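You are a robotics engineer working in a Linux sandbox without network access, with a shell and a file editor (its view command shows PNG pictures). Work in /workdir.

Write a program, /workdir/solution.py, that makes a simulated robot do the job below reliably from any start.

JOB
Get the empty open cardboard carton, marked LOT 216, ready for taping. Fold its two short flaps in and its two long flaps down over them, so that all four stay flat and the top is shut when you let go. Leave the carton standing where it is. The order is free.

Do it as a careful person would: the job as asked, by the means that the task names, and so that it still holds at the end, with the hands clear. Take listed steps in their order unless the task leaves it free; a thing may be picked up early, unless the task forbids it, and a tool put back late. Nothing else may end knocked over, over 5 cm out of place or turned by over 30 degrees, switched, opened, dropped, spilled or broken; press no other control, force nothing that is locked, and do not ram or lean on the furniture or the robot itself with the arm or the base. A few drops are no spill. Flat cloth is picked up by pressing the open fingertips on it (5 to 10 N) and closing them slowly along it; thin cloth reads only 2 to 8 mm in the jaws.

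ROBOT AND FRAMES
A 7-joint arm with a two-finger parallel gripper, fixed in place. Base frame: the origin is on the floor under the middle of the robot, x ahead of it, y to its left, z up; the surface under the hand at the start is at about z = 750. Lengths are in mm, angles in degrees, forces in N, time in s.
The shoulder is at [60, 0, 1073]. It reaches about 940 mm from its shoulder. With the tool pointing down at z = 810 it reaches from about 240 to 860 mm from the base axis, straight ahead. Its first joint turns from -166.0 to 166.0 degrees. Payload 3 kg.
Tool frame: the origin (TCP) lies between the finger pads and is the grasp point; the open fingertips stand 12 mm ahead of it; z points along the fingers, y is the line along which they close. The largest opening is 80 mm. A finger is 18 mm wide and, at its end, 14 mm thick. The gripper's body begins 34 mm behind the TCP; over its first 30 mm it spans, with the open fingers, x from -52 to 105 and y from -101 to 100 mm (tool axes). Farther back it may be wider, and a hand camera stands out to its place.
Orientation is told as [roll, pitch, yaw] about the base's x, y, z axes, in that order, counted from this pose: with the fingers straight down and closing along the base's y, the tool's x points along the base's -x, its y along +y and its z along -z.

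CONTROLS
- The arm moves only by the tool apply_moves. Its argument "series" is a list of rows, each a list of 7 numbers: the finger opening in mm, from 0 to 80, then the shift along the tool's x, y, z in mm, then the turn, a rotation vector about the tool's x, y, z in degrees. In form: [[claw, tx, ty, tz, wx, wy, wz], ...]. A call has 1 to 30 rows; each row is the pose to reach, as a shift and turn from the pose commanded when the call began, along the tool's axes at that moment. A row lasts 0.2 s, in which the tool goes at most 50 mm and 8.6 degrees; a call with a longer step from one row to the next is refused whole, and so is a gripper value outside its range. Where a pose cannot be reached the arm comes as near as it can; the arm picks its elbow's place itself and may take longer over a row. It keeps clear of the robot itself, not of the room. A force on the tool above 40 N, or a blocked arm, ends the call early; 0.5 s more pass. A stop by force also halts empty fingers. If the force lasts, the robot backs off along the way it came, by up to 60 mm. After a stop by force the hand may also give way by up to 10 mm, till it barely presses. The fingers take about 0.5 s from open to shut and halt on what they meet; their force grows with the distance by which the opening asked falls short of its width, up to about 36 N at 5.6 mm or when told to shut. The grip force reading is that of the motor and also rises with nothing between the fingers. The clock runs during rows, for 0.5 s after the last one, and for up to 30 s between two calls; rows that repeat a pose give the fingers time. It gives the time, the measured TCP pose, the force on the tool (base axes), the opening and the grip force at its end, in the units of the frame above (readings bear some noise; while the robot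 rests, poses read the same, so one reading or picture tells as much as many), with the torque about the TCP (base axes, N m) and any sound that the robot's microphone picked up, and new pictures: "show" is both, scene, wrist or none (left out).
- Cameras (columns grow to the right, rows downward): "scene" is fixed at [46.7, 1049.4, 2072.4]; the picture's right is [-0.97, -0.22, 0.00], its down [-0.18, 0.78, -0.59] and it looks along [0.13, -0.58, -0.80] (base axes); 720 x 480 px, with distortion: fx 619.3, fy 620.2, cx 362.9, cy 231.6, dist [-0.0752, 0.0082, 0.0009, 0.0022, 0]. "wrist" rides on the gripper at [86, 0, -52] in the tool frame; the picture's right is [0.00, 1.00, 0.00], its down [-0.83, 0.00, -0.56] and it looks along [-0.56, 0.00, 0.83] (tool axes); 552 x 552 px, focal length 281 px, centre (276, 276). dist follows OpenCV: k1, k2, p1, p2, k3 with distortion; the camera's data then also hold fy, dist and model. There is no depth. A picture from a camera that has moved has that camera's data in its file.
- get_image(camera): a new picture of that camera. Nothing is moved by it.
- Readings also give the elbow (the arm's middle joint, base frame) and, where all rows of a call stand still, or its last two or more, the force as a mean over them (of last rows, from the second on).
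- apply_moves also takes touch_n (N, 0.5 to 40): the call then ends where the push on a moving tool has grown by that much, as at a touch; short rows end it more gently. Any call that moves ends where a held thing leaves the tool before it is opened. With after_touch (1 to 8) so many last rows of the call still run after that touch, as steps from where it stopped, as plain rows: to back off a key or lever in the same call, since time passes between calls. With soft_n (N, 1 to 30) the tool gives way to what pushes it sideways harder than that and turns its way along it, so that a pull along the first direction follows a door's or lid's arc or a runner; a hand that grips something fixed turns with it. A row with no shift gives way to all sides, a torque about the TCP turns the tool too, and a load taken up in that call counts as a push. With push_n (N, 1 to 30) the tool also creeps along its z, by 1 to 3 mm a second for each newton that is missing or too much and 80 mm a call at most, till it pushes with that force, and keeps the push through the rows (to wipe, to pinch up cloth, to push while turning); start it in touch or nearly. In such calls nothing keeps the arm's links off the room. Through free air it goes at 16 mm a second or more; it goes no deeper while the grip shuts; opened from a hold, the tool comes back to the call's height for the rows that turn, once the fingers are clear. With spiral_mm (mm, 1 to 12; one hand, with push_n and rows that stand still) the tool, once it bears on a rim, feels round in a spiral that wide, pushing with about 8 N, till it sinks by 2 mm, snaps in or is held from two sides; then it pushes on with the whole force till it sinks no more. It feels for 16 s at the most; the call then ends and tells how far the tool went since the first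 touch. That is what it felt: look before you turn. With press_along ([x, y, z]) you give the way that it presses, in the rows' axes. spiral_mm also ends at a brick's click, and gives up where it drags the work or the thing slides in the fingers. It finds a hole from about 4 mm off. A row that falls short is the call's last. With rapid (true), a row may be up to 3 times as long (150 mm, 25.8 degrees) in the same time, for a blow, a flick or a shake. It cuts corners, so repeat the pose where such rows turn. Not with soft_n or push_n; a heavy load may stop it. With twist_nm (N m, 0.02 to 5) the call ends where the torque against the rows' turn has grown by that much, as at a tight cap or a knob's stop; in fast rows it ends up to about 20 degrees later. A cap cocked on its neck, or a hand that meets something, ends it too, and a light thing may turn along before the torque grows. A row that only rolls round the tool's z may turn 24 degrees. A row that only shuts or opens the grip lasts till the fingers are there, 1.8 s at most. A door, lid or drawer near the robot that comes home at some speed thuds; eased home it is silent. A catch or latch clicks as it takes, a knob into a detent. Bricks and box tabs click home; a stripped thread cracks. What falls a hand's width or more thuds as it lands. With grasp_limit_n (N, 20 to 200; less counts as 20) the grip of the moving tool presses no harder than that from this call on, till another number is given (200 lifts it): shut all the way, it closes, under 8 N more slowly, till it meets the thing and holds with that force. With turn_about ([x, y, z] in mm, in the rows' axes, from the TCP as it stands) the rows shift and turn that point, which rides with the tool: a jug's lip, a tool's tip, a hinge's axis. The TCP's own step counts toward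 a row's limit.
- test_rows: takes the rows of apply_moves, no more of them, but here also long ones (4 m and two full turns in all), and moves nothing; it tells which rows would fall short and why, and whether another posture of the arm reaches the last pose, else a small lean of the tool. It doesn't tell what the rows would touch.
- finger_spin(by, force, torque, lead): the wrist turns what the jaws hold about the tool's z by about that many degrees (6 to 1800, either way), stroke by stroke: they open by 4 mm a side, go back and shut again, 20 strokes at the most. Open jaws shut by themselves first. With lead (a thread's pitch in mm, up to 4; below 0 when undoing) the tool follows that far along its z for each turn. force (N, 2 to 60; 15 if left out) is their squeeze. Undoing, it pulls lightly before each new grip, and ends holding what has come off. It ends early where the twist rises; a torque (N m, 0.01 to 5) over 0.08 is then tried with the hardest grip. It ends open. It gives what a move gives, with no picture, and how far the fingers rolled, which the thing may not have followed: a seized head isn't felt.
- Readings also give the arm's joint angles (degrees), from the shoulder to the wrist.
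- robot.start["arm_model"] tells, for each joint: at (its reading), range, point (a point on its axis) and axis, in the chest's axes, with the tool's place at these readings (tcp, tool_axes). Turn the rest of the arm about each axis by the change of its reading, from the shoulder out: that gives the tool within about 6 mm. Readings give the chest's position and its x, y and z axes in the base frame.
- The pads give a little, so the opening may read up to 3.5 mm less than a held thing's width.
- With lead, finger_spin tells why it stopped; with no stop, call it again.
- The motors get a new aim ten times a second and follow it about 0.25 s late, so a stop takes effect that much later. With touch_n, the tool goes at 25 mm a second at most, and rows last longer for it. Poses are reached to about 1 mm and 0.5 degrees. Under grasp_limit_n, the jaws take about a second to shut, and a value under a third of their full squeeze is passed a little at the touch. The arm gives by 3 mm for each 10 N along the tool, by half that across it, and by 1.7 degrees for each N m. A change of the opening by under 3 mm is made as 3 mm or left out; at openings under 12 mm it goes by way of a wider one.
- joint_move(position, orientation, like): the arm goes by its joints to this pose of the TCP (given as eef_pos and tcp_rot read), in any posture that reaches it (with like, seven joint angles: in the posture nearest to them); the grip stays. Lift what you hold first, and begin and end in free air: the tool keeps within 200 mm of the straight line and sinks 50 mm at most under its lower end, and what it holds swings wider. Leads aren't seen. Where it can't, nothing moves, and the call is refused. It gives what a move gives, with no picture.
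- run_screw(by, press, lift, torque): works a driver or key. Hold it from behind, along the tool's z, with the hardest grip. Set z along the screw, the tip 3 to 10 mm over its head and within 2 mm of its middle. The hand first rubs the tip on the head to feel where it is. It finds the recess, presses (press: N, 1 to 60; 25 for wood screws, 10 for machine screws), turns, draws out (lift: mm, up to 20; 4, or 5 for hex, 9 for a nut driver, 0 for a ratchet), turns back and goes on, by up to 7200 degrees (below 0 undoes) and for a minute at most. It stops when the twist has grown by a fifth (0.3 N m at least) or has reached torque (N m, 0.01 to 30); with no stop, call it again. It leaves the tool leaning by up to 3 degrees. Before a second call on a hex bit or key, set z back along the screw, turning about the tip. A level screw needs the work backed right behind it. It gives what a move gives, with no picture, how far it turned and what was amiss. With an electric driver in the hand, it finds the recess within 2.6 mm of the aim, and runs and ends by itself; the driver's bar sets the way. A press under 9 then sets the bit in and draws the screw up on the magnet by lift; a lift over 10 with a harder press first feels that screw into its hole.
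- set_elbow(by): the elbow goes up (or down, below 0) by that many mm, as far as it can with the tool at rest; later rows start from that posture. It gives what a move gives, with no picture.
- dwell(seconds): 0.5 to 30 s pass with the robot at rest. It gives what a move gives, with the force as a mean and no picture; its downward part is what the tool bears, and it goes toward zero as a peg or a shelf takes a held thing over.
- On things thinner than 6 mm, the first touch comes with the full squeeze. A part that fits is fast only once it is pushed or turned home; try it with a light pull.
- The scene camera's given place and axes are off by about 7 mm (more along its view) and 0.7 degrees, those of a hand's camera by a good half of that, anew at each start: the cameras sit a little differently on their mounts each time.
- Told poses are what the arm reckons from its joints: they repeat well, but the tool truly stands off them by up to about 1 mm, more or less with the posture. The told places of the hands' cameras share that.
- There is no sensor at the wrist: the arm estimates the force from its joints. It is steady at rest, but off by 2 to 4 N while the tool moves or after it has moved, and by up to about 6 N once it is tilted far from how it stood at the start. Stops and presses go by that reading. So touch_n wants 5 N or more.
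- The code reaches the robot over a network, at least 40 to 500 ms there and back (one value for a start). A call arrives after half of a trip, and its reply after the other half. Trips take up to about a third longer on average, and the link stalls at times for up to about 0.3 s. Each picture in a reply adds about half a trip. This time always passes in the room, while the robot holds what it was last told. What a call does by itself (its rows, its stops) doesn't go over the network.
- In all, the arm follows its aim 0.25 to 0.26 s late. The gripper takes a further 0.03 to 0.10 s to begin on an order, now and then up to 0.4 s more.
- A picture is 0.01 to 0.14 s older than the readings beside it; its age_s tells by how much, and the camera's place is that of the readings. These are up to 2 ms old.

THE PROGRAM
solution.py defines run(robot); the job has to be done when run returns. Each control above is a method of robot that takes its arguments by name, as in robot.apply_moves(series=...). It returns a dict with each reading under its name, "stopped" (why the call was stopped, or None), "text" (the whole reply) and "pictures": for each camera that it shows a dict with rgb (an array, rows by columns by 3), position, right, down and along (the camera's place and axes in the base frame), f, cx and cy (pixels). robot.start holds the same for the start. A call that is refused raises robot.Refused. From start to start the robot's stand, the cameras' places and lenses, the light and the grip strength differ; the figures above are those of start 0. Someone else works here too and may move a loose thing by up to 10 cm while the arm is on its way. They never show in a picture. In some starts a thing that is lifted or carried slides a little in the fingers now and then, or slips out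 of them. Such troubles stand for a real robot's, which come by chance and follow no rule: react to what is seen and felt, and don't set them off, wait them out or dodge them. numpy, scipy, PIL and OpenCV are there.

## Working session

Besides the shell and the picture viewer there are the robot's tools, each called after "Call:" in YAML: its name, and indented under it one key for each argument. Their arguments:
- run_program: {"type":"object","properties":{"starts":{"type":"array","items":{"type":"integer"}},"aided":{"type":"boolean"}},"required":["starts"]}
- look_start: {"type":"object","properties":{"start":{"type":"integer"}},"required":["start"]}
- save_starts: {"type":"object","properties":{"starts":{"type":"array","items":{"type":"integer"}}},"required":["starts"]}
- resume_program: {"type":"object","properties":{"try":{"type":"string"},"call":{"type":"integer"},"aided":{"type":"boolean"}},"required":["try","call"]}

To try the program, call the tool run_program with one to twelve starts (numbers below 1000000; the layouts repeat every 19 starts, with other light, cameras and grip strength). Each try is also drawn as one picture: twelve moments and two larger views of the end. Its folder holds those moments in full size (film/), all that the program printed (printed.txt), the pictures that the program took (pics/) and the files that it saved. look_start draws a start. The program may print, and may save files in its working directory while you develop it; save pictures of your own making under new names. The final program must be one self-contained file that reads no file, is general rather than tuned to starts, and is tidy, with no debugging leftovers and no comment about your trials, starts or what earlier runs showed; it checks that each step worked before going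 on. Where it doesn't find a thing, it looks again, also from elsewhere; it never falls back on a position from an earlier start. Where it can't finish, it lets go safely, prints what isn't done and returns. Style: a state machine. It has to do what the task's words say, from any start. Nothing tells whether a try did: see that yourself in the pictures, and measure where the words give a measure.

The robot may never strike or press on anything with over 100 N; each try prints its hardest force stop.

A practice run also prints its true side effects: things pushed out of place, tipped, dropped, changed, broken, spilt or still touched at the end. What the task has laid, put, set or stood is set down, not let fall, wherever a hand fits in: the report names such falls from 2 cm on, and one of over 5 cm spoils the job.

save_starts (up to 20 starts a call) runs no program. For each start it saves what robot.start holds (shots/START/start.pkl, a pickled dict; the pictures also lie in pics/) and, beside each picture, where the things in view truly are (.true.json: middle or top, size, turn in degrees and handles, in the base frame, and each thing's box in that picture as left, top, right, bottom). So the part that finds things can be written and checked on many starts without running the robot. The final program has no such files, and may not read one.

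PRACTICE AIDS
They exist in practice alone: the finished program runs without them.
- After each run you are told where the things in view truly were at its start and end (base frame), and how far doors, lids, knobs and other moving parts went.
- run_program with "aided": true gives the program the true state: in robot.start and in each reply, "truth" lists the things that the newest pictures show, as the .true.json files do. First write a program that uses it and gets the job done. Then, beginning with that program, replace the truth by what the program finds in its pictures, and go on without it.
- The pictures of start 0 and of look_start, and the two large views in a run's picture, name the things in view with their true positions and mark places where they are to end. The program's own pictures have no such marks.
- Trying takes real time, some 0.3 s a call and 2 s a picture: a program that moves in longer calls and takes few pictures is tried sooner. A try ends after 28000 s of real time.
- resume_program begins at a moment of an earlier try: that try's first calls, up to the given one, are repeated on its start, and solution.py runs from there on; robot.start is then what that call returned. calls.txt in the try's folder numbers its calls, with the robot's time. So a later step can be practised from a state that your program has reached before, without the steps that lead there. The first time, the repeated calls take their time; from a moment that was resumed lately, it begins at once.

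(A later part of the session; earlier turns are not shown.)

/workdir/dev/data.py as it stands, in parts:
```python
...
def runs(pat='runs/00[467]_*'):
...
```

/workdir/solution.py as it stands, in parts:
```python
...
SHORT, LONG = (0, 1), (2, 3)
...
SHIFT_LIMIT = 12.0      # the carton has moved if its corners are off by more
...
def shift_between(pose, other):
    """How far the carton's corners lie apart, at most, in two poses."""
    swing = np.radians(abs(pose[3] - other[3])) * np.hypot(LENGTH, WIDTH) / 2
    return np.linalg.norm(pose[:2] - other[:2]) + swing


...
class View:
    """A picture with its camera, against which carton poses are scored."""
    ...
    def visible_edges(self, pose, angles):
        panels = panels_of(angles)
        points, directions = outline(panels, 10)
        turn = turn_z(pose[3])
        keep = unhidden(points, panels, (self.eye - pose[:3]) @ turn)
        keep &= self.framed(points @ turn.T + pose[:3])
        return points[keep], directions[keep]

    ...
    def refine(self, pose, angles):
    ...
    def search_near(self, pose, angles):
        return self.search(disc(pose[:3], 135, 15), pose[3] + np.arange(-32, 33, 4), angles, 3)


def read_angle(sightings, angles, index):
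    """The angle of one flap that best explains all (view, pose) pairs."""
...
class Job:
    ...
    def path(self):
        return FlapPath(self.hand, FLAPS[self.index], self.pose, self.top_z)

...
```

```bash
cd /workdir && cat > dev/t6.py <<'EOF'
import sys,time; sys.path.insert(0,'dev'); sys.path.insert(0,'.')
from solution import *; from data import *
np.set_printoptions(precision=1,suppress=True,linewidth=200)
rng=np.random.default_rng(0)
def moved(view,ref,ang):
    match,pose=view.search_near(ref,ang)
    m0=view.match(ref,ang)
    return (match>max(0.4,m0+0.12) and shift_between(pose,ref)>SHIFT_LIMIT),match,m0,shift_between(pose,ref)
fp=fn=n=0
for d,out in runs('runs/007_*'):
    ref=None
    for tag,o,p,a in out:
        v=View(o['pictures']['scene'])
        if tag=='survey0' or 'post' in tag:
            m,ref=v.search_near(p,a)
        elif 'pre' in tag or 'mid' in tag:
            r0=moved(v,ref,a)
            dist=rng.uniform(20,100); th=rng.uniform(0,6.28)
            off=np.array([dist*np.cos(th),dist*np.sin(th),0,rng.uniform(-15,15)])
            r1=moved(v,ref+off,a)
            n+=1; fp+=r0[0]; fn+=not r1[0]
            print(d[-7:],tag,'still',r0[0],np.array(r0[1:]).round(2).tolist(),'moved',r1[0],np.array(r1[1:]).round(2).tolist(),off)
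print(n,fp,fn)
EOF
time python dev/t6.py
```

```text
start12 s+ pre still False [0.6, 0.6, 0.56] moved True [0.6, 0.02, 134.03] [ -8.7  70.4   0.  -13.8]
start12 s+ mid still False [0.56, 0.56, 1.31] moved True [0.56, 0.02, 78.48] [  8.2 -19.7   0.   12.4]
start12 s- pre still False [0.71, 0.71, 0.18] moved True [0.71, -0.03, 74.36] [ -9.  -67.9   0.    1.3]
start12 s- mid still False [0.66, 0.66, 1.15] moved True [0.66, 0.05, 163.96] [ 37.9 -86.9   0.  -14.9]
start12 l+ pre still False [0.53, 0.53, 2.43] moved True [0.53, -0.03, 121.4] [86.6 18.5  0.   6.9]
start12 l+ mid still False [0.61, 0.61, 1.08] moved True [0.61, 0.18, 39.51] [ 22.2 -25.9   0.    1.2]
start12 l- pre still False [0.81, 0.81, 0.02] moved True [0.81, 0.05, 109.05] [-38.9  20.6   0.  -14.2]
start12 l- mid still False [0.76, 0.76, 0.61] moved True [0.76, 0.12, 50.14] [-14.4 -26.3   0.    4.4]
start13 s+ pre still False [0.58, 0.58, 1.32] moved True [0.58, 0.08, 137.97] [-51.5  46.3   0.   14.9]
start13 s+ mid still False [0.58, 0.56, 2.32] moved True [0.58, -0.06, 118.92] [-39.  -90.4   0.    4.5]
start13 s- pre still False [0.74, 0.74, 0.94] moved True [0.74, 0.07, 125.71] [-57.5  48.3   0.  -10.9]
start13 s- mid still False [0.71, 0.71, 1.03] moved True [0.71, 0.05, 105.9] [-76.8 -12.2   0.   -5.7]
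start13 l+ pre still False [0.56, 0.56, 0.83] moved True [0.56, 0.01, 119.24] [ 45.1 -37.8   0.   13. ]
start13 l+ mid still False [0.6, 0.59, 0.42] moved True [0.6, 0.04, 72.77] [-43.8 -21.    0.   -5.3]
start13 l- pre still False [0.81, 0.81, 0.04] moved True [0.81, 0.09, 82.47] [-35.4  57.5   0.   -3.3]
start13 l- mid still False [0.75, 0.75, 1.27] moved True [0.75, 0.16, 108.43] [13.1 90.3  0.   3.7]
start14 s+ pre still False [0.29, 0.35, 14.71] moved False [0.29, 0.06, 57.81] [ 13.2 -23.2   0.    8.6]
start14 s+ mid still False [0.31, 0.34, 14.31] moved False [0.31, 0.01, 94.88] [ 27.9 -27.5   0.  -13.2]
start14 s- pre still False [0.76, 0.76, 0.15] moved True [0.76, 0.03, 53.62] [27.5 38.   0.  -1.5]
start14 s- mid still False [0.72, 0.72, 0.88] moved True [0.72, 0.02, 146.2] [ 10.2  83.1   0.  -13.4]
start14 l+ pre still False [0.63, 0.63, 1.29] moved True [0.63, 0.09, 107.48] [ 16.7  49.6   0.  -12.3]
start14 l+ mid still False [0.68, 0.67, 1.81] moved True [0.68, 0.01, 88.39] [-19.9  63.4   0.    5.2]
start14 l- pre still False [0.53, 0.53, 2.5] moved True [0.53, 0.04, 53.46] [ 33.6 -12.9   0.   -4. ]
start14 l- mid still False [0.59, 0.59, 1.55] moved True [0.59, 0.1, 85.95] [-19.6 -20.6   0.   12.8]
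start15 s+ pre still False [0.77, 0.77, 0.41] moved True [0.77, -0.02, 55.56] [ 52.9 -15.7   0.   -0. ]
start15 s+ mid still False [0.72, 0.72, 0.37] moved True [0.72, 0.04, 122.57] [-39.4 -37.    0.   14.9]
start15 s- pre still False [0.76, 0.76, 1.19] moved True [0.76, -0.01, 131.27] [-92.9  24.    0.    7.7]
start15 s- mid still False [0.74, 0.74, 0.56] moved True [0.74, 0.04, 98.93] [-58.8 -10.9   0.    8.6]
start15 l+ pre still False [0.6, 0.6, 1.06] moved True [0.6, 0.05, 83.08] [ -5.3 -52.9   0.    6.3]
start15 l+ mid still False [0.67, 0.66, 0.32] moved True [0.67, 0.03, 126.26] [71.  62.5  0.   6.9]
start15 l- pre still False [0.83, 0.83, 0.07] moved True [0.83, 0.0, 161.09] [ 92.2 -19.1   0.  -14.6]
start15 l- mid still False [0.76, 0.76, 0.46] moved True [0.76, 0.01, 152.41] [ 88.4 -10.8   0.   13.7]
start16 s+ pre still False [0.7, 0.7, 0.31] moved True [0.7, 0.03, 85.86] [31.4 -5.6  0.  11.7]
start16 s+ mid still False [0.66, 0.65, 1.28] moved True [0.66, 0.0, 121.84] [-85.1  10.9   0.   -8. ]
start16 s- pre still False [0.53, 0.52, 1.97] moved True [0.53, 0.06, 116.28] [ 74.5 -39.1   0.   -7. ]
start16 s- mid still False [0.51, 0.5, 0.69] moved True [0.51, -0.01, 122.46] [-59.   22.3   0.   12.9]
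start16 l+ pre still False [0.62, 0.62, 0.93] moved True [0.62, 0.09, 38.43] [ -2.7 -23.1   0.    3.4]
start16 l+ mid still False [0.63, 0.63, 3.21] moved True [0.63, 0.05, 92.18] [ -4.3 -21.8   0.  -14.5]
start16 l- pre still False [0.78, 0.78, 0.53] moved True [0.78, 0.01, 140.01] [-80.4  -6.3   0.   12.9]
start16 l- mid still False [0.7, 0.7, 0.79] moved True [0.7, 0.07, 85.49] [ 13.7 -21.3   0.  -13. ]
start17 s+ pre still False [0.75, 0.75, 0.35] moved True [0.75, 0.06, 111.48] [-43.   20.2   0.   14. ]
start17 s+ mid still False [0.7, 0.7, 0.71] moved True [0.7, 0.03, 100.48] [-3.6 64.9  0.  -7.7]
start17 s- pre still False [0.76, 0.75, 1.48] moved True [0.76, -0.01, 144.01] [ 13.8  90.    0.  -11.3]
start17 s- mid still False [0.72, 0.71, 3.31] moved True [0.72, -0.02, 47.12] [-37.  -22.1   0.    1.6]
start17 l+ pre still False [0.65, 0.65, 2.13] moved True [0.65, 0.02, 111.75] [-78.8 -31.3   0.   -6.3]
start17 l+ mid still False [0.71, 0.71, 0.83] moved True [0.71, 0.1, 70.31] [ 21.9 -48.3   0.    3.8]
start17 l- pre still False [0.83, 0.83, 0.07] moved True [0.83, 0.23, 103.95] [-65.9  70.8   0.    1.6]
start17 l- mid still False [0.74, 0.74, 0.99] moved True [0.74, 0.08, 116.51] [ 38.9 -55.1   0.  -10.6]
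start18 s+ pre still False [0.64, 0.64, 0.46] moved True [0.64, 0.05, 115.59] [ 44.3 -28.3   0.  -13.7]
start18 s+ mid still False [0.58, 0.58, 1.74] moved True [0.58, 0.03, 131.59] [-73.9  43.6   0.    9.9]
start18 s- pre still False [0.68, 0.68, 0.26] moved True [0.68, 0.02, 79.03] [-13.7  15.6   0.  -12.6]
start18 s- mid still False [0.62, 0.61, 0.95] moved True [0.61, -0.0, 100.36] [-10.7  71.4   0.    6.1]
start18 l+ pre still False [0.53, 0.52, 1.85] moved True [0.53, 0.04, 147.75] [66.8 68.3  0.  10.9]
start18 l+ mid still False [0.57, 0.57, 1.38] moved True [0.57, 0.14, 33.78] [-18.1  16.9   0.   -2.1]
start18 l- pre still False [0.81, 0.81, 0.45] moved True [0.81, 0.06, 97.21] [58.4 -8.9  0.   8.3]
start18 l- mid still False [0.74, 0.74, 0.56] moved True [0.74, 0.1, 94.75] [-5.5 44.4  0.  10.9]
start19 s+ pre still False [0.73, 0.72, 0.18] moved True [0.73, -0.0, 111.8] [-90.3  -5.9   0.   -4.7]
start19 s+ mid still False [0.71, 0.7, 0.59] moved True [0.71, 0.05, 142.78] [-40.   91.2   0.   -9.5]
start19 s- pre still False [0.63, 0.62, 0.43] moved True [0.63, 0.01, 113.12] [ 34.3 -83.7   0.    5. ]
start19 s- mid still False [0.6, 0.59, 0.48] moved True [0.6, 0.11, 131.02] [ 86.2 -43.8   0.    7.4]
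start19 l+ pre still False [0.77, 0.77, 0.21] moved True [0.77, -0.02, 138.39] [  1.7  88.8   0.  -10.8]
start19 l+ mid still False [0.71, 0.71, 0.64] moved True [0.71, 0.03, 119.02] [-16.4 -71.8   0.  -10. ]
start19 l- pre still False [0.59, 0.58, 1.06] moved True [0.59, 0.06, 59.54] [ 43.6 -27.7   0.    1.8]
start19 l- mid still False [0.69, 0.69, 1.0] moved True [0.69, 0.04, 69.86] [22.8 62.2  0.   0.8]
start20 s+ pre still False [0.69, 0.69, 0.39] moved True [0.69, 0.04, 127.85] [52.5 32.8  0.  14.5]
start20 s+ mid still False [0.62, 0.62, 2.14] moved True [0.62, -0.0, 105.35] [65.7  2.6  0.   8.2]
start20 s- pre still False [0.72, 0.72, 0.17] moved True [0.72, 0.02, 123.17] [-83.1 -52.4   0.   -5.4]
start20 s- mid still False [0.66, 0.66, 1.47] moved True [0.66, 0.08, 78.08] [-16.4 -30.9   0.   -9.1]
start20 l+ pre still False [0.51, 0.51, 0.41] moved True [0.51, -0.0, 130.34] [-53.1 -39.6   0.   13.9]
start20 l+ mid still False [0.59, 0.59, 0.89] moved True [0.59, 0.1, 60.1] [-25.8   0.    0.    7.3]
start20 l- pre still False [0.82, 0.82, 0.64] moved True [0.82, 0.01, 94.4] [-26.   22.1   0.  -13.1]
start20 l- mid still False [0.75, 0.75, 0.96] moved True [0.75, 0.06, 93.06] [66.5 40.9  0.  -3.1]
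start22 s+ pre still False [0.46, 0.46, 0.39] moved True [0.46, 0.01, 146.92] [-88.5  15.7   0.   12.4]
start22 s+ mid still False [0.48, 0.48, 0.25] moved True [0.48, -0.0, 132.62] [ 69.9 -41.4   0.  -11.2]
start22 s- pre still False [0.75, 0.74, 0.38] moved True [0.74, 0.09, 76.63] [23.4 11.1  0.  11.1]
start22 s- mid still False [0.73, 0.73, 0.15] moved True [0.73, 0.14, 117.12] [-70.7   1.6   0.  -10.1]
start22 l+ pre still False [0.69, 0.69, 0.55] moved True [0.69, -0.01, 103.07] [-30.6  67.3   0.    6.3]
start22 l+ mid still False [0.67, 0.67, 1.14] moved True [0.67, 0.09, 97.87] [-56.8  -2.6   0.    8.7]
start22 l- pre still False [0.78, 0.78, 0.18] moved True [0.78, 0.14, 69.12] [-24.2 -13.    0.   -9.1]
start22 l- mid still False [0.62, 0.62, 0.48] moved True [0.62, 0.14, 151.99] [-84.4   6.1   0.   14.7]
80 0 2
real	0m48.543s
user	0m48.347s
sys	0m0.341s
```

```bash
cd /workdir && cat > dev/t7.py <<'EOF'
import sys,time; sys.path.insert(0,'dev'); sys.path.insert(0,'.')
from solution import *; from data import *
np.set_printoptions(precision=1,suppress=True,linewidth=200)
rng=np.random.default_rng(1)
def read_angles(sightings, angles):
    angles = angles.copy()
    for index in (SHORT + LONG if min(angles[list(LONG)]) > 80 else LONG):
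        angles[index] = read_angle(sightings, angles, index)
    return angles
for d,out in runs('runs/007_start1[2-6]'):
    for tag,o,p,a in out:
        if tag=='survey0' or 'post' in tag:
            v=View(o['pictures']['wrist'])
            m_true,ref=v.search_near(p,a)
            g=a.copy()
            if tag=='survey0': g[:]=rng.choice([90,100,140,150])
            else:
                i={'s+':0,'s-':1,'l+':2,'l-':3}[tag[:2]]; g[i]=rng.uniform(30,120)
            dist=rng.uniform(0,100); th=rng.uniform(0,6.28)
            off=np.array([dist*np.cos(th),dist*np.sin(th),0,rng.uniform(-15,15)])
            m,q=v.search_near(ref+off,g)
            t=time.time()
            g2=read_angles([(v,q)],g); q2=v.refine(q,g2); m2=v.match(q2,g2)
            t=time.time()-t
            # far off: no carton in range
            off=np.array([260*np.cos(th),260*np.sin(th),0,rng.uniform(-15,15)])
            w,wq=v.search_near(ref+off,a)
            w2=0
            if wq is not None:
                wg=read_angles([(v,wq)],a); wq2=v.refine(wq,wg); w2=v.match(wq2,wg)
            print(d[-7:],tag,f'true {m_true:.2f} prior',g,f'{m:.2f} err {shift_between(q,ref):.0f} ->',g2,f'{m2:.2f} err {shift_between(q2,ref):.0f} {t:.1f}s | wrong {w:.2f} {w2:.2f}')
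EOF
time python dev/t7.py
```

```text
start12 survey0 true 0.78 prior [100. 100. 100. 100.] 0.32 err 13 -> [100. 100. 100. 116.] 0.41 err 8 2.0s | wrong 0.15 0.19
start12 s+ post true 0.79 prior [ 68.1 120.2 120.2 120.2] 0.63 err 1 -> [ -4. 121. 119. 121.] 0.80 err 1 1.4s | wrong 0.50 0.49
start12 s- post true 0.82 prior [ -0.8  97.8 120.3 120.3] 0.65 err 2 -> [ -2.  -6. 119. 121.] 0.83 err 1 1.2s | wrong 0.54 0.52
start12 l+ post true 0.82 prior [ -1.   -0.8  70.8 120.4] 0.63 err 0 -> [ -1.   -0.8  95.  121. ] 0.72 err 1 0.5s | wrong 0.58 0.55
start12 l- post true 0.84 prior [-1.1 -0.9 -0.2 97.5] 0.62 err 1 -> [-1.1 -0.9 97.   1. ] 0.75 err 1 0.5s | wrong 0.45 0.43
start13 survey0 true 0.77 prior [140. 140. 140. 140.] 0.55 err 2 -> [124. 124. 120. 121.] 0.75 err 2 1.5s | wrong 0.35 0.46
start13 s+ post true 0.78 prior [117.3 120.2 120.2 120.2] 0.63 err 1 -> [ -6. 121. 118. 120.] 0.78 err 1 1.4s | wrong 0.23 0.35
start13 s- post true 0.81 prior [ -1.6  85.2 120.3 120.3] 0.63 err 2 -> [ -3.  -8. 119. 120.] 0.81 err 1 1.2s | wrong 0.25 0.30
start13 l+ post true 0.83 prior [ -1.8  -2.1  35.6 120.4] 0.63 err 0 -> [ -1.8  -2.1   0.  121. ] 0.84 err 1 0.4s | wrong 0.56 0.55
start13 l- post true 0.84 prior [ -1.8  -2.2  -0.2 105.6] 0.62 err 3 -> [ -1.8  -2.2  -1.  145. ] 0.71 err 3 0.5s | wrong 0.68 0.51
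start14 survey0 true 0.78 prior [140. 140. 140. 140.] 0.57 err 1 -> [121. 121. 120. 121.] 0.79 err 1 1.5s | wrong 0.38 0.40
start14 s+ post true 0.79 prior [ 47.2 120.2 120.2 120.2] 0.65 err 0 -> [ -3. 120. 120. 121.] 0.80 err 1 1.4s | wrong 0.39 0.42
start14 s- post true 0.81 prior [ -1.   72.5 120.3 120.3] 0.64 err 2 -> [ -2. -15. 120. 120.] 0.80 err 1 1.2s | wrong 0.26 0.41
start14 l+ post true 0.82 prior [ -1.2  -0.9 105.2 120.4] 0.60 err 0 -> [-24. -24.  94. 121.] 0.74 err 0 1.1s | wrong 0.29 0.38
start14 l- post true 0.84 prior [ -1.3  -0.9  -0.2 116.7] 0.58 err 3 -> [-1.3 -0.9 -1.   0. ] 0.87 err 0 0.4s | wrong 0.46 0.44
start15 survey0 true 0.78 prior [150. 150. 150. 150.] 0.65 err 2 -> [123. 123. 120. 121.] 0.77 err 1 1.6s | wrong 0.10 0.12
start15 s+ post true 0.79 prior [104.4 120.2 120.2 120.2] 0.63 err 1 -> [ -6. 121. 119. 120.] 0.79 err 1 1.3s | wrong 0.30 0.40
start15 s- post true 0.82 prior [ -1.5  49.1 120.3 120.3] 0.67 err 1 -> [ -4.  -5. 120. 120.] 0.83 err 1 1.1s | wrong 0.29 0.38
start15 l+ post true 0.83 prior [ -1.7  -1.1  63.8 120.4] 0.63 err 1 -> [ -1.7  -1.1  95.  121. ] 0.73 err 1 0.5s | wrong 0.55 0.60
start15 l- post true 0.82 prior [-1.7 -1.2 -0.2 30.5] 0.70 err 1 -> [-1.7 -1.2 98.   3. ] 0.74 err 1 0.5s | wrong 0.39 0.41
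start16 survey0 true 0.76 prior [150. 150. 150. 150.] 0.63 err 3 -> [123. 122. 120. 122.] 0.77 err 2 1.4s | wrong 0.25 0.39
start16 s+ post true 0.77 prior [ 86.9 120.2 120.2 120.2] 0.60 err 2 -> [-14. 120. 120. 121.] 0.77 err 1 1.3s | wrong 0.50 0.50
start16 s- post true 0.81 prior [ -1.6 119.7 120.3 120.3] 0.64 err 2 -> [ -3. -19. 120. 121.] 0.81 err 1 1.1s | wrong 0.21 0.29
start16 l+ post true 0.81 prior [ -1.8  -1.7  98.7 120.4] 0.69 err 1 -> [-22. -21.   0. 121.] 0.83 err 0 0.9s | wrong 0.32 0.51
start16 l- post true 0.83 prior [-1.9 -1.9 -0.2 89.8] 0.61 err 1 -> [-1.9 -1.9 -1.   1. ] 0.87 err 0 0.4s | wrong 0.30 0.45
real	1m4.321s
user	1m4.285s
sys	0m0.216s
```

```bash
cd /workdir && cat > dev/t8.py <<'EOF'
import sys,time; sys.path.insert(0,'dev'); sys.path.insert(0,'.')
from solution import *; from data import *
np.set_printoptions(precision=0,suppress=True,linewidth=200)
rng=np.random.default_rng(1)
for d,out in runs(sys.argv[1]):
    for tag,o,p,a in out:
        if 'post' in tag and 'scene' in o['pictures'] and 'wrist' in o['pictures']:
            v=View(o['pictures']['wrist']); s=View(o['pictures']['scene'])
            g=a.copy()
            i={'s+':0,'s-':1,'l+':2,'l-':3}[tag[:2]]; g[i]=rng.choice([0,8,60,90,120]); g0=g.copy()
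            m,q=v.search_near(p+[5,5,0,1],g)
            ms,qs=s.search_near(q,g)
            si=[(v,q)]+([(s,qs)] if ms>=0.45 else [])
            g[i]=read_angle(si,g,i)
            for k in (SHORT+LONG if min(g[2:])>80 else LONG):
                g[k]=read_angle(si,g,k)
            print(d[-7:],tag,a,'prior',g0[i],f'{m:.2f} {ms:.2f}','err',g-a,'BAD' if abs(g-a).max()>4 else '')
EOF
(python dev/t8.py 'runs/007_*' > /tmp/a.txt &  python dev/t8.py 'runs/00[46]_*' > /tmp/b.txt; wait); cat /tmp/a.txt /tmp/b.txt
```

```text
start12 s+ post [ -1. 120. 120. 120.] prior 60.0 0.65 0.63 err [-1.  1.  1. -0.] 
start12 s- post [ -1.  -1. 120. 120.] prior 60.0 0.68 0.65 err [ 1. -1.  1.  1.] 
start12 l+ post [ -1.  -1.  -0. 120.] prior 90.0 0.66 0.67 err [ 0.  0. -2.  1.] 
start12 l- post [-1. -1. -0. -0.] prior 120.0 0.58 0.63 err [ 0.  0. -2. -1.] 
start13 s+ post [ -1. 120. 120. 120.] prior 0.0 0.78 0.73 err [ 1. -0.  1.  1.] 
start13 s- post [ -2.  -2. 120. 120.] prior 0.0 0.81 0.72 err [ 1. -1.  1.  1.] 
start13 l+ post [ -2.  -2.  -0. 120.] prior 120.0 0.62 0.65 err [0. 0. 0. 1.] 
start13 l- post [-2. -2. -0. -0.] prior 120.0 0.60 0.63 err [ 0.  0. -2. -1.] 
start14 s+ post [ -1. 120. 120. 120.] prior 8.0 0.73 0.74 err [ 1. -0.  1.  1.] 
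start14 s- post [ -1.  -1. 120. 120.] prior 8.0 0.74 0.70 err [-1. -2.  1.  1.] 
start14 l+ post [ -1.  -1.  -0. 120.] prior 120.0 0.60 0.59 err [ 0.  0. -1.  1.] 
start14 l- post [-1. -1. -0. -0.] prior 60.0 0.64 0.66 err [ 0.  0. -1.  1.] 
start15 s+ post [ -1. 120. 120. 120.] prior 8.0 0.74 0.73 err [-1. -0. -0. -0.] 
start15 s- post [ -2.  -1. 120. 120.] prior 120.0 0.65 0.75 err [-0. -1. -0. -0.] 
start15 l+ post [ -2.  -1.  -0. 120.] prior 8.0 0.68 0.78 err [ 0.  0.  0. -0.] 
start15 l- post [-2. -1. -0. -0.] prior 60.0 0.63 0.56 err [ 0.  0. -2. -2.] 
start16 s+ post [ -2. 120. 120. 120.] prior 90.0 0.59 0.63 err [-0.  1. -0.  1.] 
start16 s- post [ -2.  -2. 120. 120.] prior 60.0 0.67 0.71 err [ 1.  0. -0.  1.] 
start16 l+ post [ -2.  -2.  -0. 120.] prior 0.0 0.81 0.79 err [0. 0. 0. 1.] 
start16 l- post [-2. -2. -0. -0.] prior 0.0 0.83 0.78 err [0. 0. 0. 1.] 
start17 s+ post [ -3. 120. 120. 120.] prior 120.0 0.63 0.69 err [-1. -0.  1. -0.] 
start17 s- post [ -3.  -2. 120. 120.] prior 90.0 0.62 0.70 err [-1. -4.  1. -0.] 
start17 l+ post [ -3.  -2.  -0. 120.] prior 120.0 0.63 0.69 err [ 0.  0. -1.  1.] 
start17 l- post [-3. -2. -0. -0.] prior 60.0 0.64 0.56 err [0. 0. 1. 1.] 
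start18 s+ post [ -1. 120. 120. 120.] prior 120.0 0.63 0.56 err [-3.  1.  1. -0.] 
start18 s- post [ -1.  -1. 120. 120.] prior 8.0 0.75 0.66 err [-3. -3.  1. -0.] 
start18 l+ post [ -1.  -1.  -0. 120.] prior 60.0 0.65 0.72 err [ 0.  0. -1.  1.] 
start18 l- post [-1. -1. -0. -0.] prior 90.0 0.71 0.61 err [ 0.  0.  0. -1.] 
start19 s+ post [ -0. 120. 120. 120.] prior 0.0 0.76 0.76 err [-0. -0. -0. -0.] 
start19 s- post [ -1.  -1. 120. 120.] prior 8.0 0.74 0.76 err [-0.  0.  1. -0.] 
start19 l+ post [ -1.  -2.  -0. 120.] prior 0.0 0.81 0.80 err [0. 0. 0. 1.] 
start19 l- post [-1. -2. -0. -0.] prior 60.0 0.64 0.64 err [0. 0. 0. 1.] 
start20 s+ post [ -2. 120. 120. 120.] prior 120.0 0.63 0.58 err [-3. -0.  1. -0.] 
start20 s- post [ -2.  -2. 120. 120.] prior 0.0 0.81 0.76 err [-2. -2.  1.  1.] 
start20 l+ post [ -2.  -2.  -0. 120.] prior 8.0 0.66 0.78 err [0. 0. 0. 1.] 
start20 l- post [-2. -2. -0. -0.] prior 60.0 0.64 0.57 err [ 0.  0.  0. -1.] 
start22 s+ post [ -1. 120. 120. 120.] prior 120.0 0.64 0.65 err [-1.  1. -0.  1.] 
start22 s- post [ -1.  -1. 120. 120.] prior 8.0 0.74 0.70 err [-1. -1. -0.  1.] 
start22 l+ post [ -2.  -2.  -0. 120.] prior 60.0 0.61 0.62 err [0. 0. 0. 1.] 
start22 l- post [-2. -2. -0. -0.] prior 8.0 0.83 0.82 err [0. 0. 1. 3.] 
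_start2 s+ post [ -0. 120. 120. 120.] prior 60.0 0.64 0.64 err [-3. -0. -0.  1.] 
_start2 s- post [ -0.   1. 120. 120.] prior 60.0 0.64 0.73 err [-2. -2.  1.  1.] 
_start2 l+ post [ -0.   1. 120. 120.] prior 90.0 0.67 0.69 err [-1. -0.  2.  1.] 
_start2 l- post [ -0.   1. 120. 120.] prior 120.0 0.81 0.79 err [-2. -0.  1.  1.] 
_start3 s+ post [ -0. 120. 120. 120.] prior 0.0 0.77 0.77 err [-2. -0.  1. -0.] 
_start3 s- post [ -0.   1. 120. 120.] prior 0.0 0.79 0.78 err [-2. -1.  1.  1.] 
_start3 l+ post [ -1.  -0.  -0. 120.] prior 120.0 0.62 0.62 err [0. 0. 0. 1.] 
_start3 l- post [-1. -0. -0. -0.] prior 120.0 0.57 0.63 err [ 0.  0. -1.  0.] 
_start4 s+ post [ -0. 120. 120. 120.] prior 8.0 0.71 0.73 err [-1.  1. -0.  1.] 
_start4 s- post [ -0.   1. 120. 120.] prior 8.0 0.76 0.70 err [-2.  1. -0.  1.] 
_start4 l+ post [ -0.  -0.  -0. 120.] prior 120.0 0.62 0.62 err [0. 0. 0. 1.] 
_start4 l- post [-0. -0. -0. -0.] prior 60.0 0.72 0.61 err [ 0.  0.  0. -1.] 
_start0 s+ post [  0. 120. 120. 120.] prior 8.0 0.70 0.65 err [-2. -0.  1.  1.] 
_start0 s- post [  0.   6. 120. 120.] prior 120.0 0.65 0.64 err [-1. -1.  1.  1.] 
_start0 l+ post [ -1.   4.  71. 120.] prior 8.0 0.61 0.65 err [0. 0. 0. 0.] 
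_start0 l- post [-1. -0. 71. -0.] prior 60.0 0.66 0.56 err [ 0.  0. -1.  0.] 
_start1 s+ post [ -1. 120. 120. 120.] prior 90.0 0.60 0.62 err [-1. -0. -0. -0.] 
_start1 s- post [ -1.   5. 120. 120.] prior 60.0 0.67 0.69 err [-1. -1. -0. -0.] 
_start1 l+ post [ -3.  -0.  -0. 120.] prior 0.0 0.82 0.79 err [0. 0. 0. 0.] 
_start1 l- post [-3. -0. -0. -0.] prior 0.0 0.80 0.79 err [0. 0. 0. 1.] 
start10 s+ post [ -1. 120. 120. 120.] prior 120.0 0.61 0.62 err [-2.  1. -1.  1.] 
start10 s- post [ -2.   6. 120. 120.] prior 90.0 0.63 0.61 err [-2. -2. -0.  1.] 
start10 l+ post [ -2.   4.  73. 120.] prior 120.0 0.66 0.49 err [ 0.  0. -0.  0.] 
start10 l- post [-4. -0. 70. -0.] prior 60.0 0.67 0.55 err [ 0.  0. -0.  1.] 
start11 s+ post [  0. 120. 120. 120.] prior 120.0 0.59 0.61 err [-3. -0. -0.  1.] 
start11 s- post [  0.   6. 120. 120.] prior 8.0 0.77 0.73 err [-2.  0.  1.  1.] 
start11 l+ post [ -1.   4.  71. 120.] prior 60.0 0.70 0.65 err [0. 0. 0. 1.] 
start11 l- post [-2. -0. 71. -0.] prior 90.0 0.64 0.58 err [ 0.  0. -1. -1.] 
_start2 s+ post [ -0. 120. 120. 120.] prior 0.0 0.77 0.75 err [-2. -0.  1.  1.] 
_start2 s- post [ -1.   6. 120. 120.] prior 8.0 0.79 0.79 err [-1. -0.  1.  1.] 
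_start2 l+ post [ -1.   5.  74. 120.] prior 0.0 0.66 0.72 err [ 0.  0. -0. -0.] 
_start2 l- post [-2. -0. 73. -0.] prior 60.0 0.75 0.65 err [0. 0. 0. 0.] 
_start5 s+ post [  0. 120. 120. 120.] prior 120.0 0.64 0.68 err [-2. -0. -0.  1.] 
_start5 s- post [  0.   5. 120. 120.] prior 0.0 0.82 0.83 err [-1. -1. -0.  1.] 
_start5 l+ post [ -1.  -0.  -0. 120.] prior 8.0 0.72 0.78 err [0. 0. 0. 0.] 
_start5 l- post [-1. -0. -0. -0.] prior 60.0 0.60 0.56 err [0. 0. 0. 0.] 
_start6 s+ post [ -2. 120. 120. 120.] prior 120.0 0.62 0.67 err [ 0. -0.  1. -0.] 
_start6 s- post [ -2.   6. 120. 120.] prior 8.0 0.80 0.75 err [ 1. -1.  1.  1.] 
_start6 l+ post [ -2.   4.  70. 120.] prior 60.0 0.67 0.66 err [ 0.  0. -0.  0.] 
_start6 l- post [-3. -0. 70. -0.] prior 8.0 0.78 0.72 err [ 0.  0. -0.  1.] 
_start7 s+ post [  0. 120. 120. 120.] prior 0.0 0.78 0.72 err [-0. -0. -0.  1.] 
_start7 s- post [  0.   6. 120. 120.] prior 90.0 0.63 0.67 err [-0. -1. -0.  1.] 
_start7 l+ post [ -0.   4.  72. 119.] prior 0.0 0.64 0.69 err [ 0.  0. -1.  1.] 
_start7 l- post [-2. -0. 71. -0.] prior 8.0 0.75 0.63 err [ 0.  0. -1.  2.] 
_start8 s+ post [  0. 120. 120. 120.] prior 60.0 0.62 0.72 err [-1. -0.  1.  1.] 
_start8 s- post [ -0.   5. 120. 120.] prior 60.0 0.65 0.68 err [ 0. -2.  1.  1.] 
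_start8 l+ post [ -1.  -0.  -0. 120.] prior 0.0 0.82 0.83 err [0. 0. 1. 0.] 
_start8 l- post [-1. -0. -0. -0.] prior 120.0 0.55 0.66 err [ 0.  0. -2.  0.] 
_start9 s+ post [  0. 120. 120. 120.] prior 90.0 0.60 0.71 err [-0. -0. -0. -0.] 
_start9 s- post [  0.   6. 120. 120.] prior 120.0 0.65 0.68 err [-0. -3. -0. -0.] 
_start9 l+ post [ -0.   3.  68. 120.] prior 0.0 0.64 0.73 err [ 0.  0. -1.  0.] 
_start9 l- post [-1. -0. 68. -0.] prior 90.0 0.63 0.61 err [ 0.  0. -0. -1.] 
```

```bash
cd /workdir && cat > dev/t9.py <<'EOF'
import sys,time; sys.path.insert(0,'dev'); sys.path.insert(0,'.')
from solution import *; from data import *
np.set_printoptions(precision=1,suppress=True,linewidth=200)
rng=np.random.default_rng(0)
def moved(view,ref,ang):
    match,pose=view.search_near(ref,ang)
    m0=view.match(ref,ang)
    if pose is None: return False,0,m0,0
    return (match>max(0.4,m0+0.12) and shift_between(pose,ref)>SHIFT_LIMIT),match,m0,shift_between(pose,ref)
fp=fn=n=0
for d,out in runs('runs/007_*'):
    ref=None
    for tag,o,p,a in out:
        if 'wrist' not in o['pictures']: continue
        v=View(o['pictures']['wrist'])
        if tag=='survey0' or 'post' in tag:
            m,ref=v.search_near(p,a)
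        elif 'pre' in tag:
            r0=moved(v,ref,a)
            dist=rng.uniform(20,100); th=rng.uniform(0,6.28)
            off=np.array([dist*np.cos(th),dist*np.sin(th),0,rng.uniform(-15,15)])
            r1=moved(v,ref+off,a)
            n+=1; fp+=r0[0]; fn+=not r1[0]
            print(d[-7:],tag,'still',r0[0],np.array(r0[1:]).round(2).tolist(),'moved',r1[0],np.array(r1[1:]).round(2).tolist(),off, len(v.visible_edges(ref,a)[0]))
print(n,fp,fn)
EOF
time python dev/t9.py
```

```text
start12 s+ pre still False [0.0, 0.26, 0.0] moved False [0.0, 0.0, 0.0] [ -8.7  70.4   0.  -13.8] 216
start12 s- pre still False [0.0, 0.27, 0.0] moved False [0.0, 0.04, 0.0] [  8.2 -19.7   0.   12.4] 217
start12 l+ pre still False [0.0, 0.0, 0.0] moved False [0.0, 0.0, 0.0] [ -9.  -67.9   0.    1.3] 11
start12 l- pre still False [0.24, 0.44, 87.76] moved True [0.5, 0.07, 162.85] [ 37.9 -86.9   0.  -14.9] 278
start13 s+ pre still False [0.0, 0.29, 0.0] moved False [0.14, -0.04, 334.8] [86.6 18.5  0.   6.9] 261
start13 s- pre still False [0.0, 0.34, 0.0] moved False [0.0, 0.05, 0.0] [ 22.2 -25.9   0.    1.2] 234
start13 l+ pre still False [0.0, 0.0, 0.0] moved False [0.0, 0.0, 0.0] [-38.9  20.6   0.  -14.2] 13
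start13 l- pre still False [0.34, 0.5, 45.26] moved False [0.25, 0.05, 129.38] [-14.4 -26.3   0.    4.4] 296
start14 s+ pre still False [0.0, 0.25, 0.0] moved False [0.0, -0.01, 0.0] [-51.5  46.3   0.   14.9] 187
start14 s- pre still False [0.0, 0.25, 0.0] moved False [0.0, -0.0, 0.0] [-39.  -90.4   0.    4.5] 177
start14 l+ pre still False [0.0, 0.0, 0.0] moved False [0.0, 0.0, 0.0] [-57.5  48.3   0.  -10.9] 9
start14 l- pre still False [0.41, 0.38, 2.49] moved True [0.41, -0.0, 106.29] [-76.8 -12.2   0.   -5.7] 211
start15 s+ pre still False [0.0, 0.35, 0.0] moved False [0.07, 0.01, 155.15] [ 45.1 -37.8   0.   13. ] 236
start15 s- pre still False [0.0, 0.26, 0.0] moved False [0.0, 0.05, 0.0] [-43.8 -21.    0.   -5.3] 217
start15 l+ pre still False [0.0, 0.0, 0.0] moved False [0.1, 0.01, 160.95] [-35.4  57.5   0.   -3.3] 13
start15 l- pre still False [0.48, 0.46, 2.24] moved False [0.22, 0.07, 39.63] [13.1 90.3  0.   3.7] 285
start16 s+ pre still False [0.0, 0.31, 0.0] moved False [0.07, 0.0, 155.74] [ 13.2 -23.2   0.    8.6] 234
start16 s- pre still False [0.0, 0.32, 0.0] moved False [0.0, -0.01, 0.0] [ 27.9 -27.5   0.  -13.2] 227
start16 l+ pre still False [0.09, 0.0, 213.79] moved False [0.11, -0.0, 125.05] [27.5 38.   0.  -1.5] 13
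start16 l- pre still False [0.32, 0.45, 17.28] moved False [0.2, 0.03, 123.24] [ 10.2  83.1   0.  -13.4] 283
start17 s+ pre still False [0.0, 0.35, 0.0] moved False [0.0, 0.05, 0.0] [ 16.7  49.6   0.  -12.3] 222
start17 s- pre still False [0.0, 0.36, 0.0] moved False [0.12, -0.02, 242.43] [-19.9  63.4   0.    5.2] 227
start17 l+ pre still False [0.0, 0.0, 0.0] moved False [0.02, 0.01, 156.8] [ 33.6 -12.9   0.   -4. ] 12
start17 l- pre still False [0.17, 0.52, 191.06] moved False [0.2, 0.08, 88.81] [-19.6 -20.6   0.   12.8] 290
start18 s+ pre still False [0.0, 0.29, 0.0] moved False [0.07, -0.04, 148.06] [ 52.9 -15.7   0.   -0. ] 223
start18 s- pre still False [0.0, 0.2, 0.0] moved False [0.0, 0.02, 0.0] [-39.4 -37.    0.   14.9] 205
start18 l+ pre still False [0.0, 0.02, 0.0] moved False [0.0, 0.0, 0.0] [-92.9  24.    0.    7.7] 12
start18 l- pre still False [0.5, 0.43, 4.11] moved True [0.5, 0.13, 97.43] [-58.8 -10.9   0.    8.6] 276
start19 s+ pre still False [0.0, 0.29, 0.0] moved False [0.0, -0.0, 0.0] [ -5.3 -52.9   0.    6.3] 208
start19 s- pre still False [0.0, 0.25, 0.0] moved False [0.08, -0.04, 221.42] [71.  62.5  0.   6.9] 216
start19 l+ pre still False [0.0, -0.0, 0.0] moved False [0.08, 0.0, 263.27] [ 92.2 -19.1   0.  -14.6] 12
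start19 l- pre still False [0.5, 0.4, 2.76] moved True [0.5, 0.02, 153.21] [ 88.4 -10.8   0.   13.7] 226
start20 s+ pre still False [0.0, 0.31, 0.0] moved False [0.08, 0.04, 181.07] [31.4 -5.6  0.  11.7] 213
start20 s- pre still False [0.0, 0.26, 0.0] moved False [0.16, -0.02, 128.32] [-85.1  10.9   0.   -8. ] 216
start20 l+ pre still False [0.0, 0.0, 0.0] moved False [0.02, 0.0, 259.86] [ 74.5 -39.1   0.   -7. ] 11
start20 l- pre still False [0.51, 0.44, 4.77] moved True [0.51, 0.09, 120.21] [-59.   22.3   0.   12.9] 273
start22 s+ pre still False [0.0, 0.27, 0.0] moved False [0.0, -0.01, 0.0] [ -2.7 -23.1   0.    3.4] 229
start22 s- pre still False [0.0, 0.29, 0.0] moved False [0.0, 0.02, 0.0] [ -4.3 -21.8   0.  -14.5] 219
start22 l+ pre still False [0.0, 0.0, 0.0] moved False [0.0, 0.0, 0.0] [-80.4  -6.3   0.   12.9] 12
start22 l- pre still False [0.17, 0.46, 164.35] moved False [0.15, 0.08, 179.21] [ 13.7 -21.3   0.  -13. ] 278
40 0 35
real	0m20.299s
user	0m19.979s
sys	0m0.186s
```

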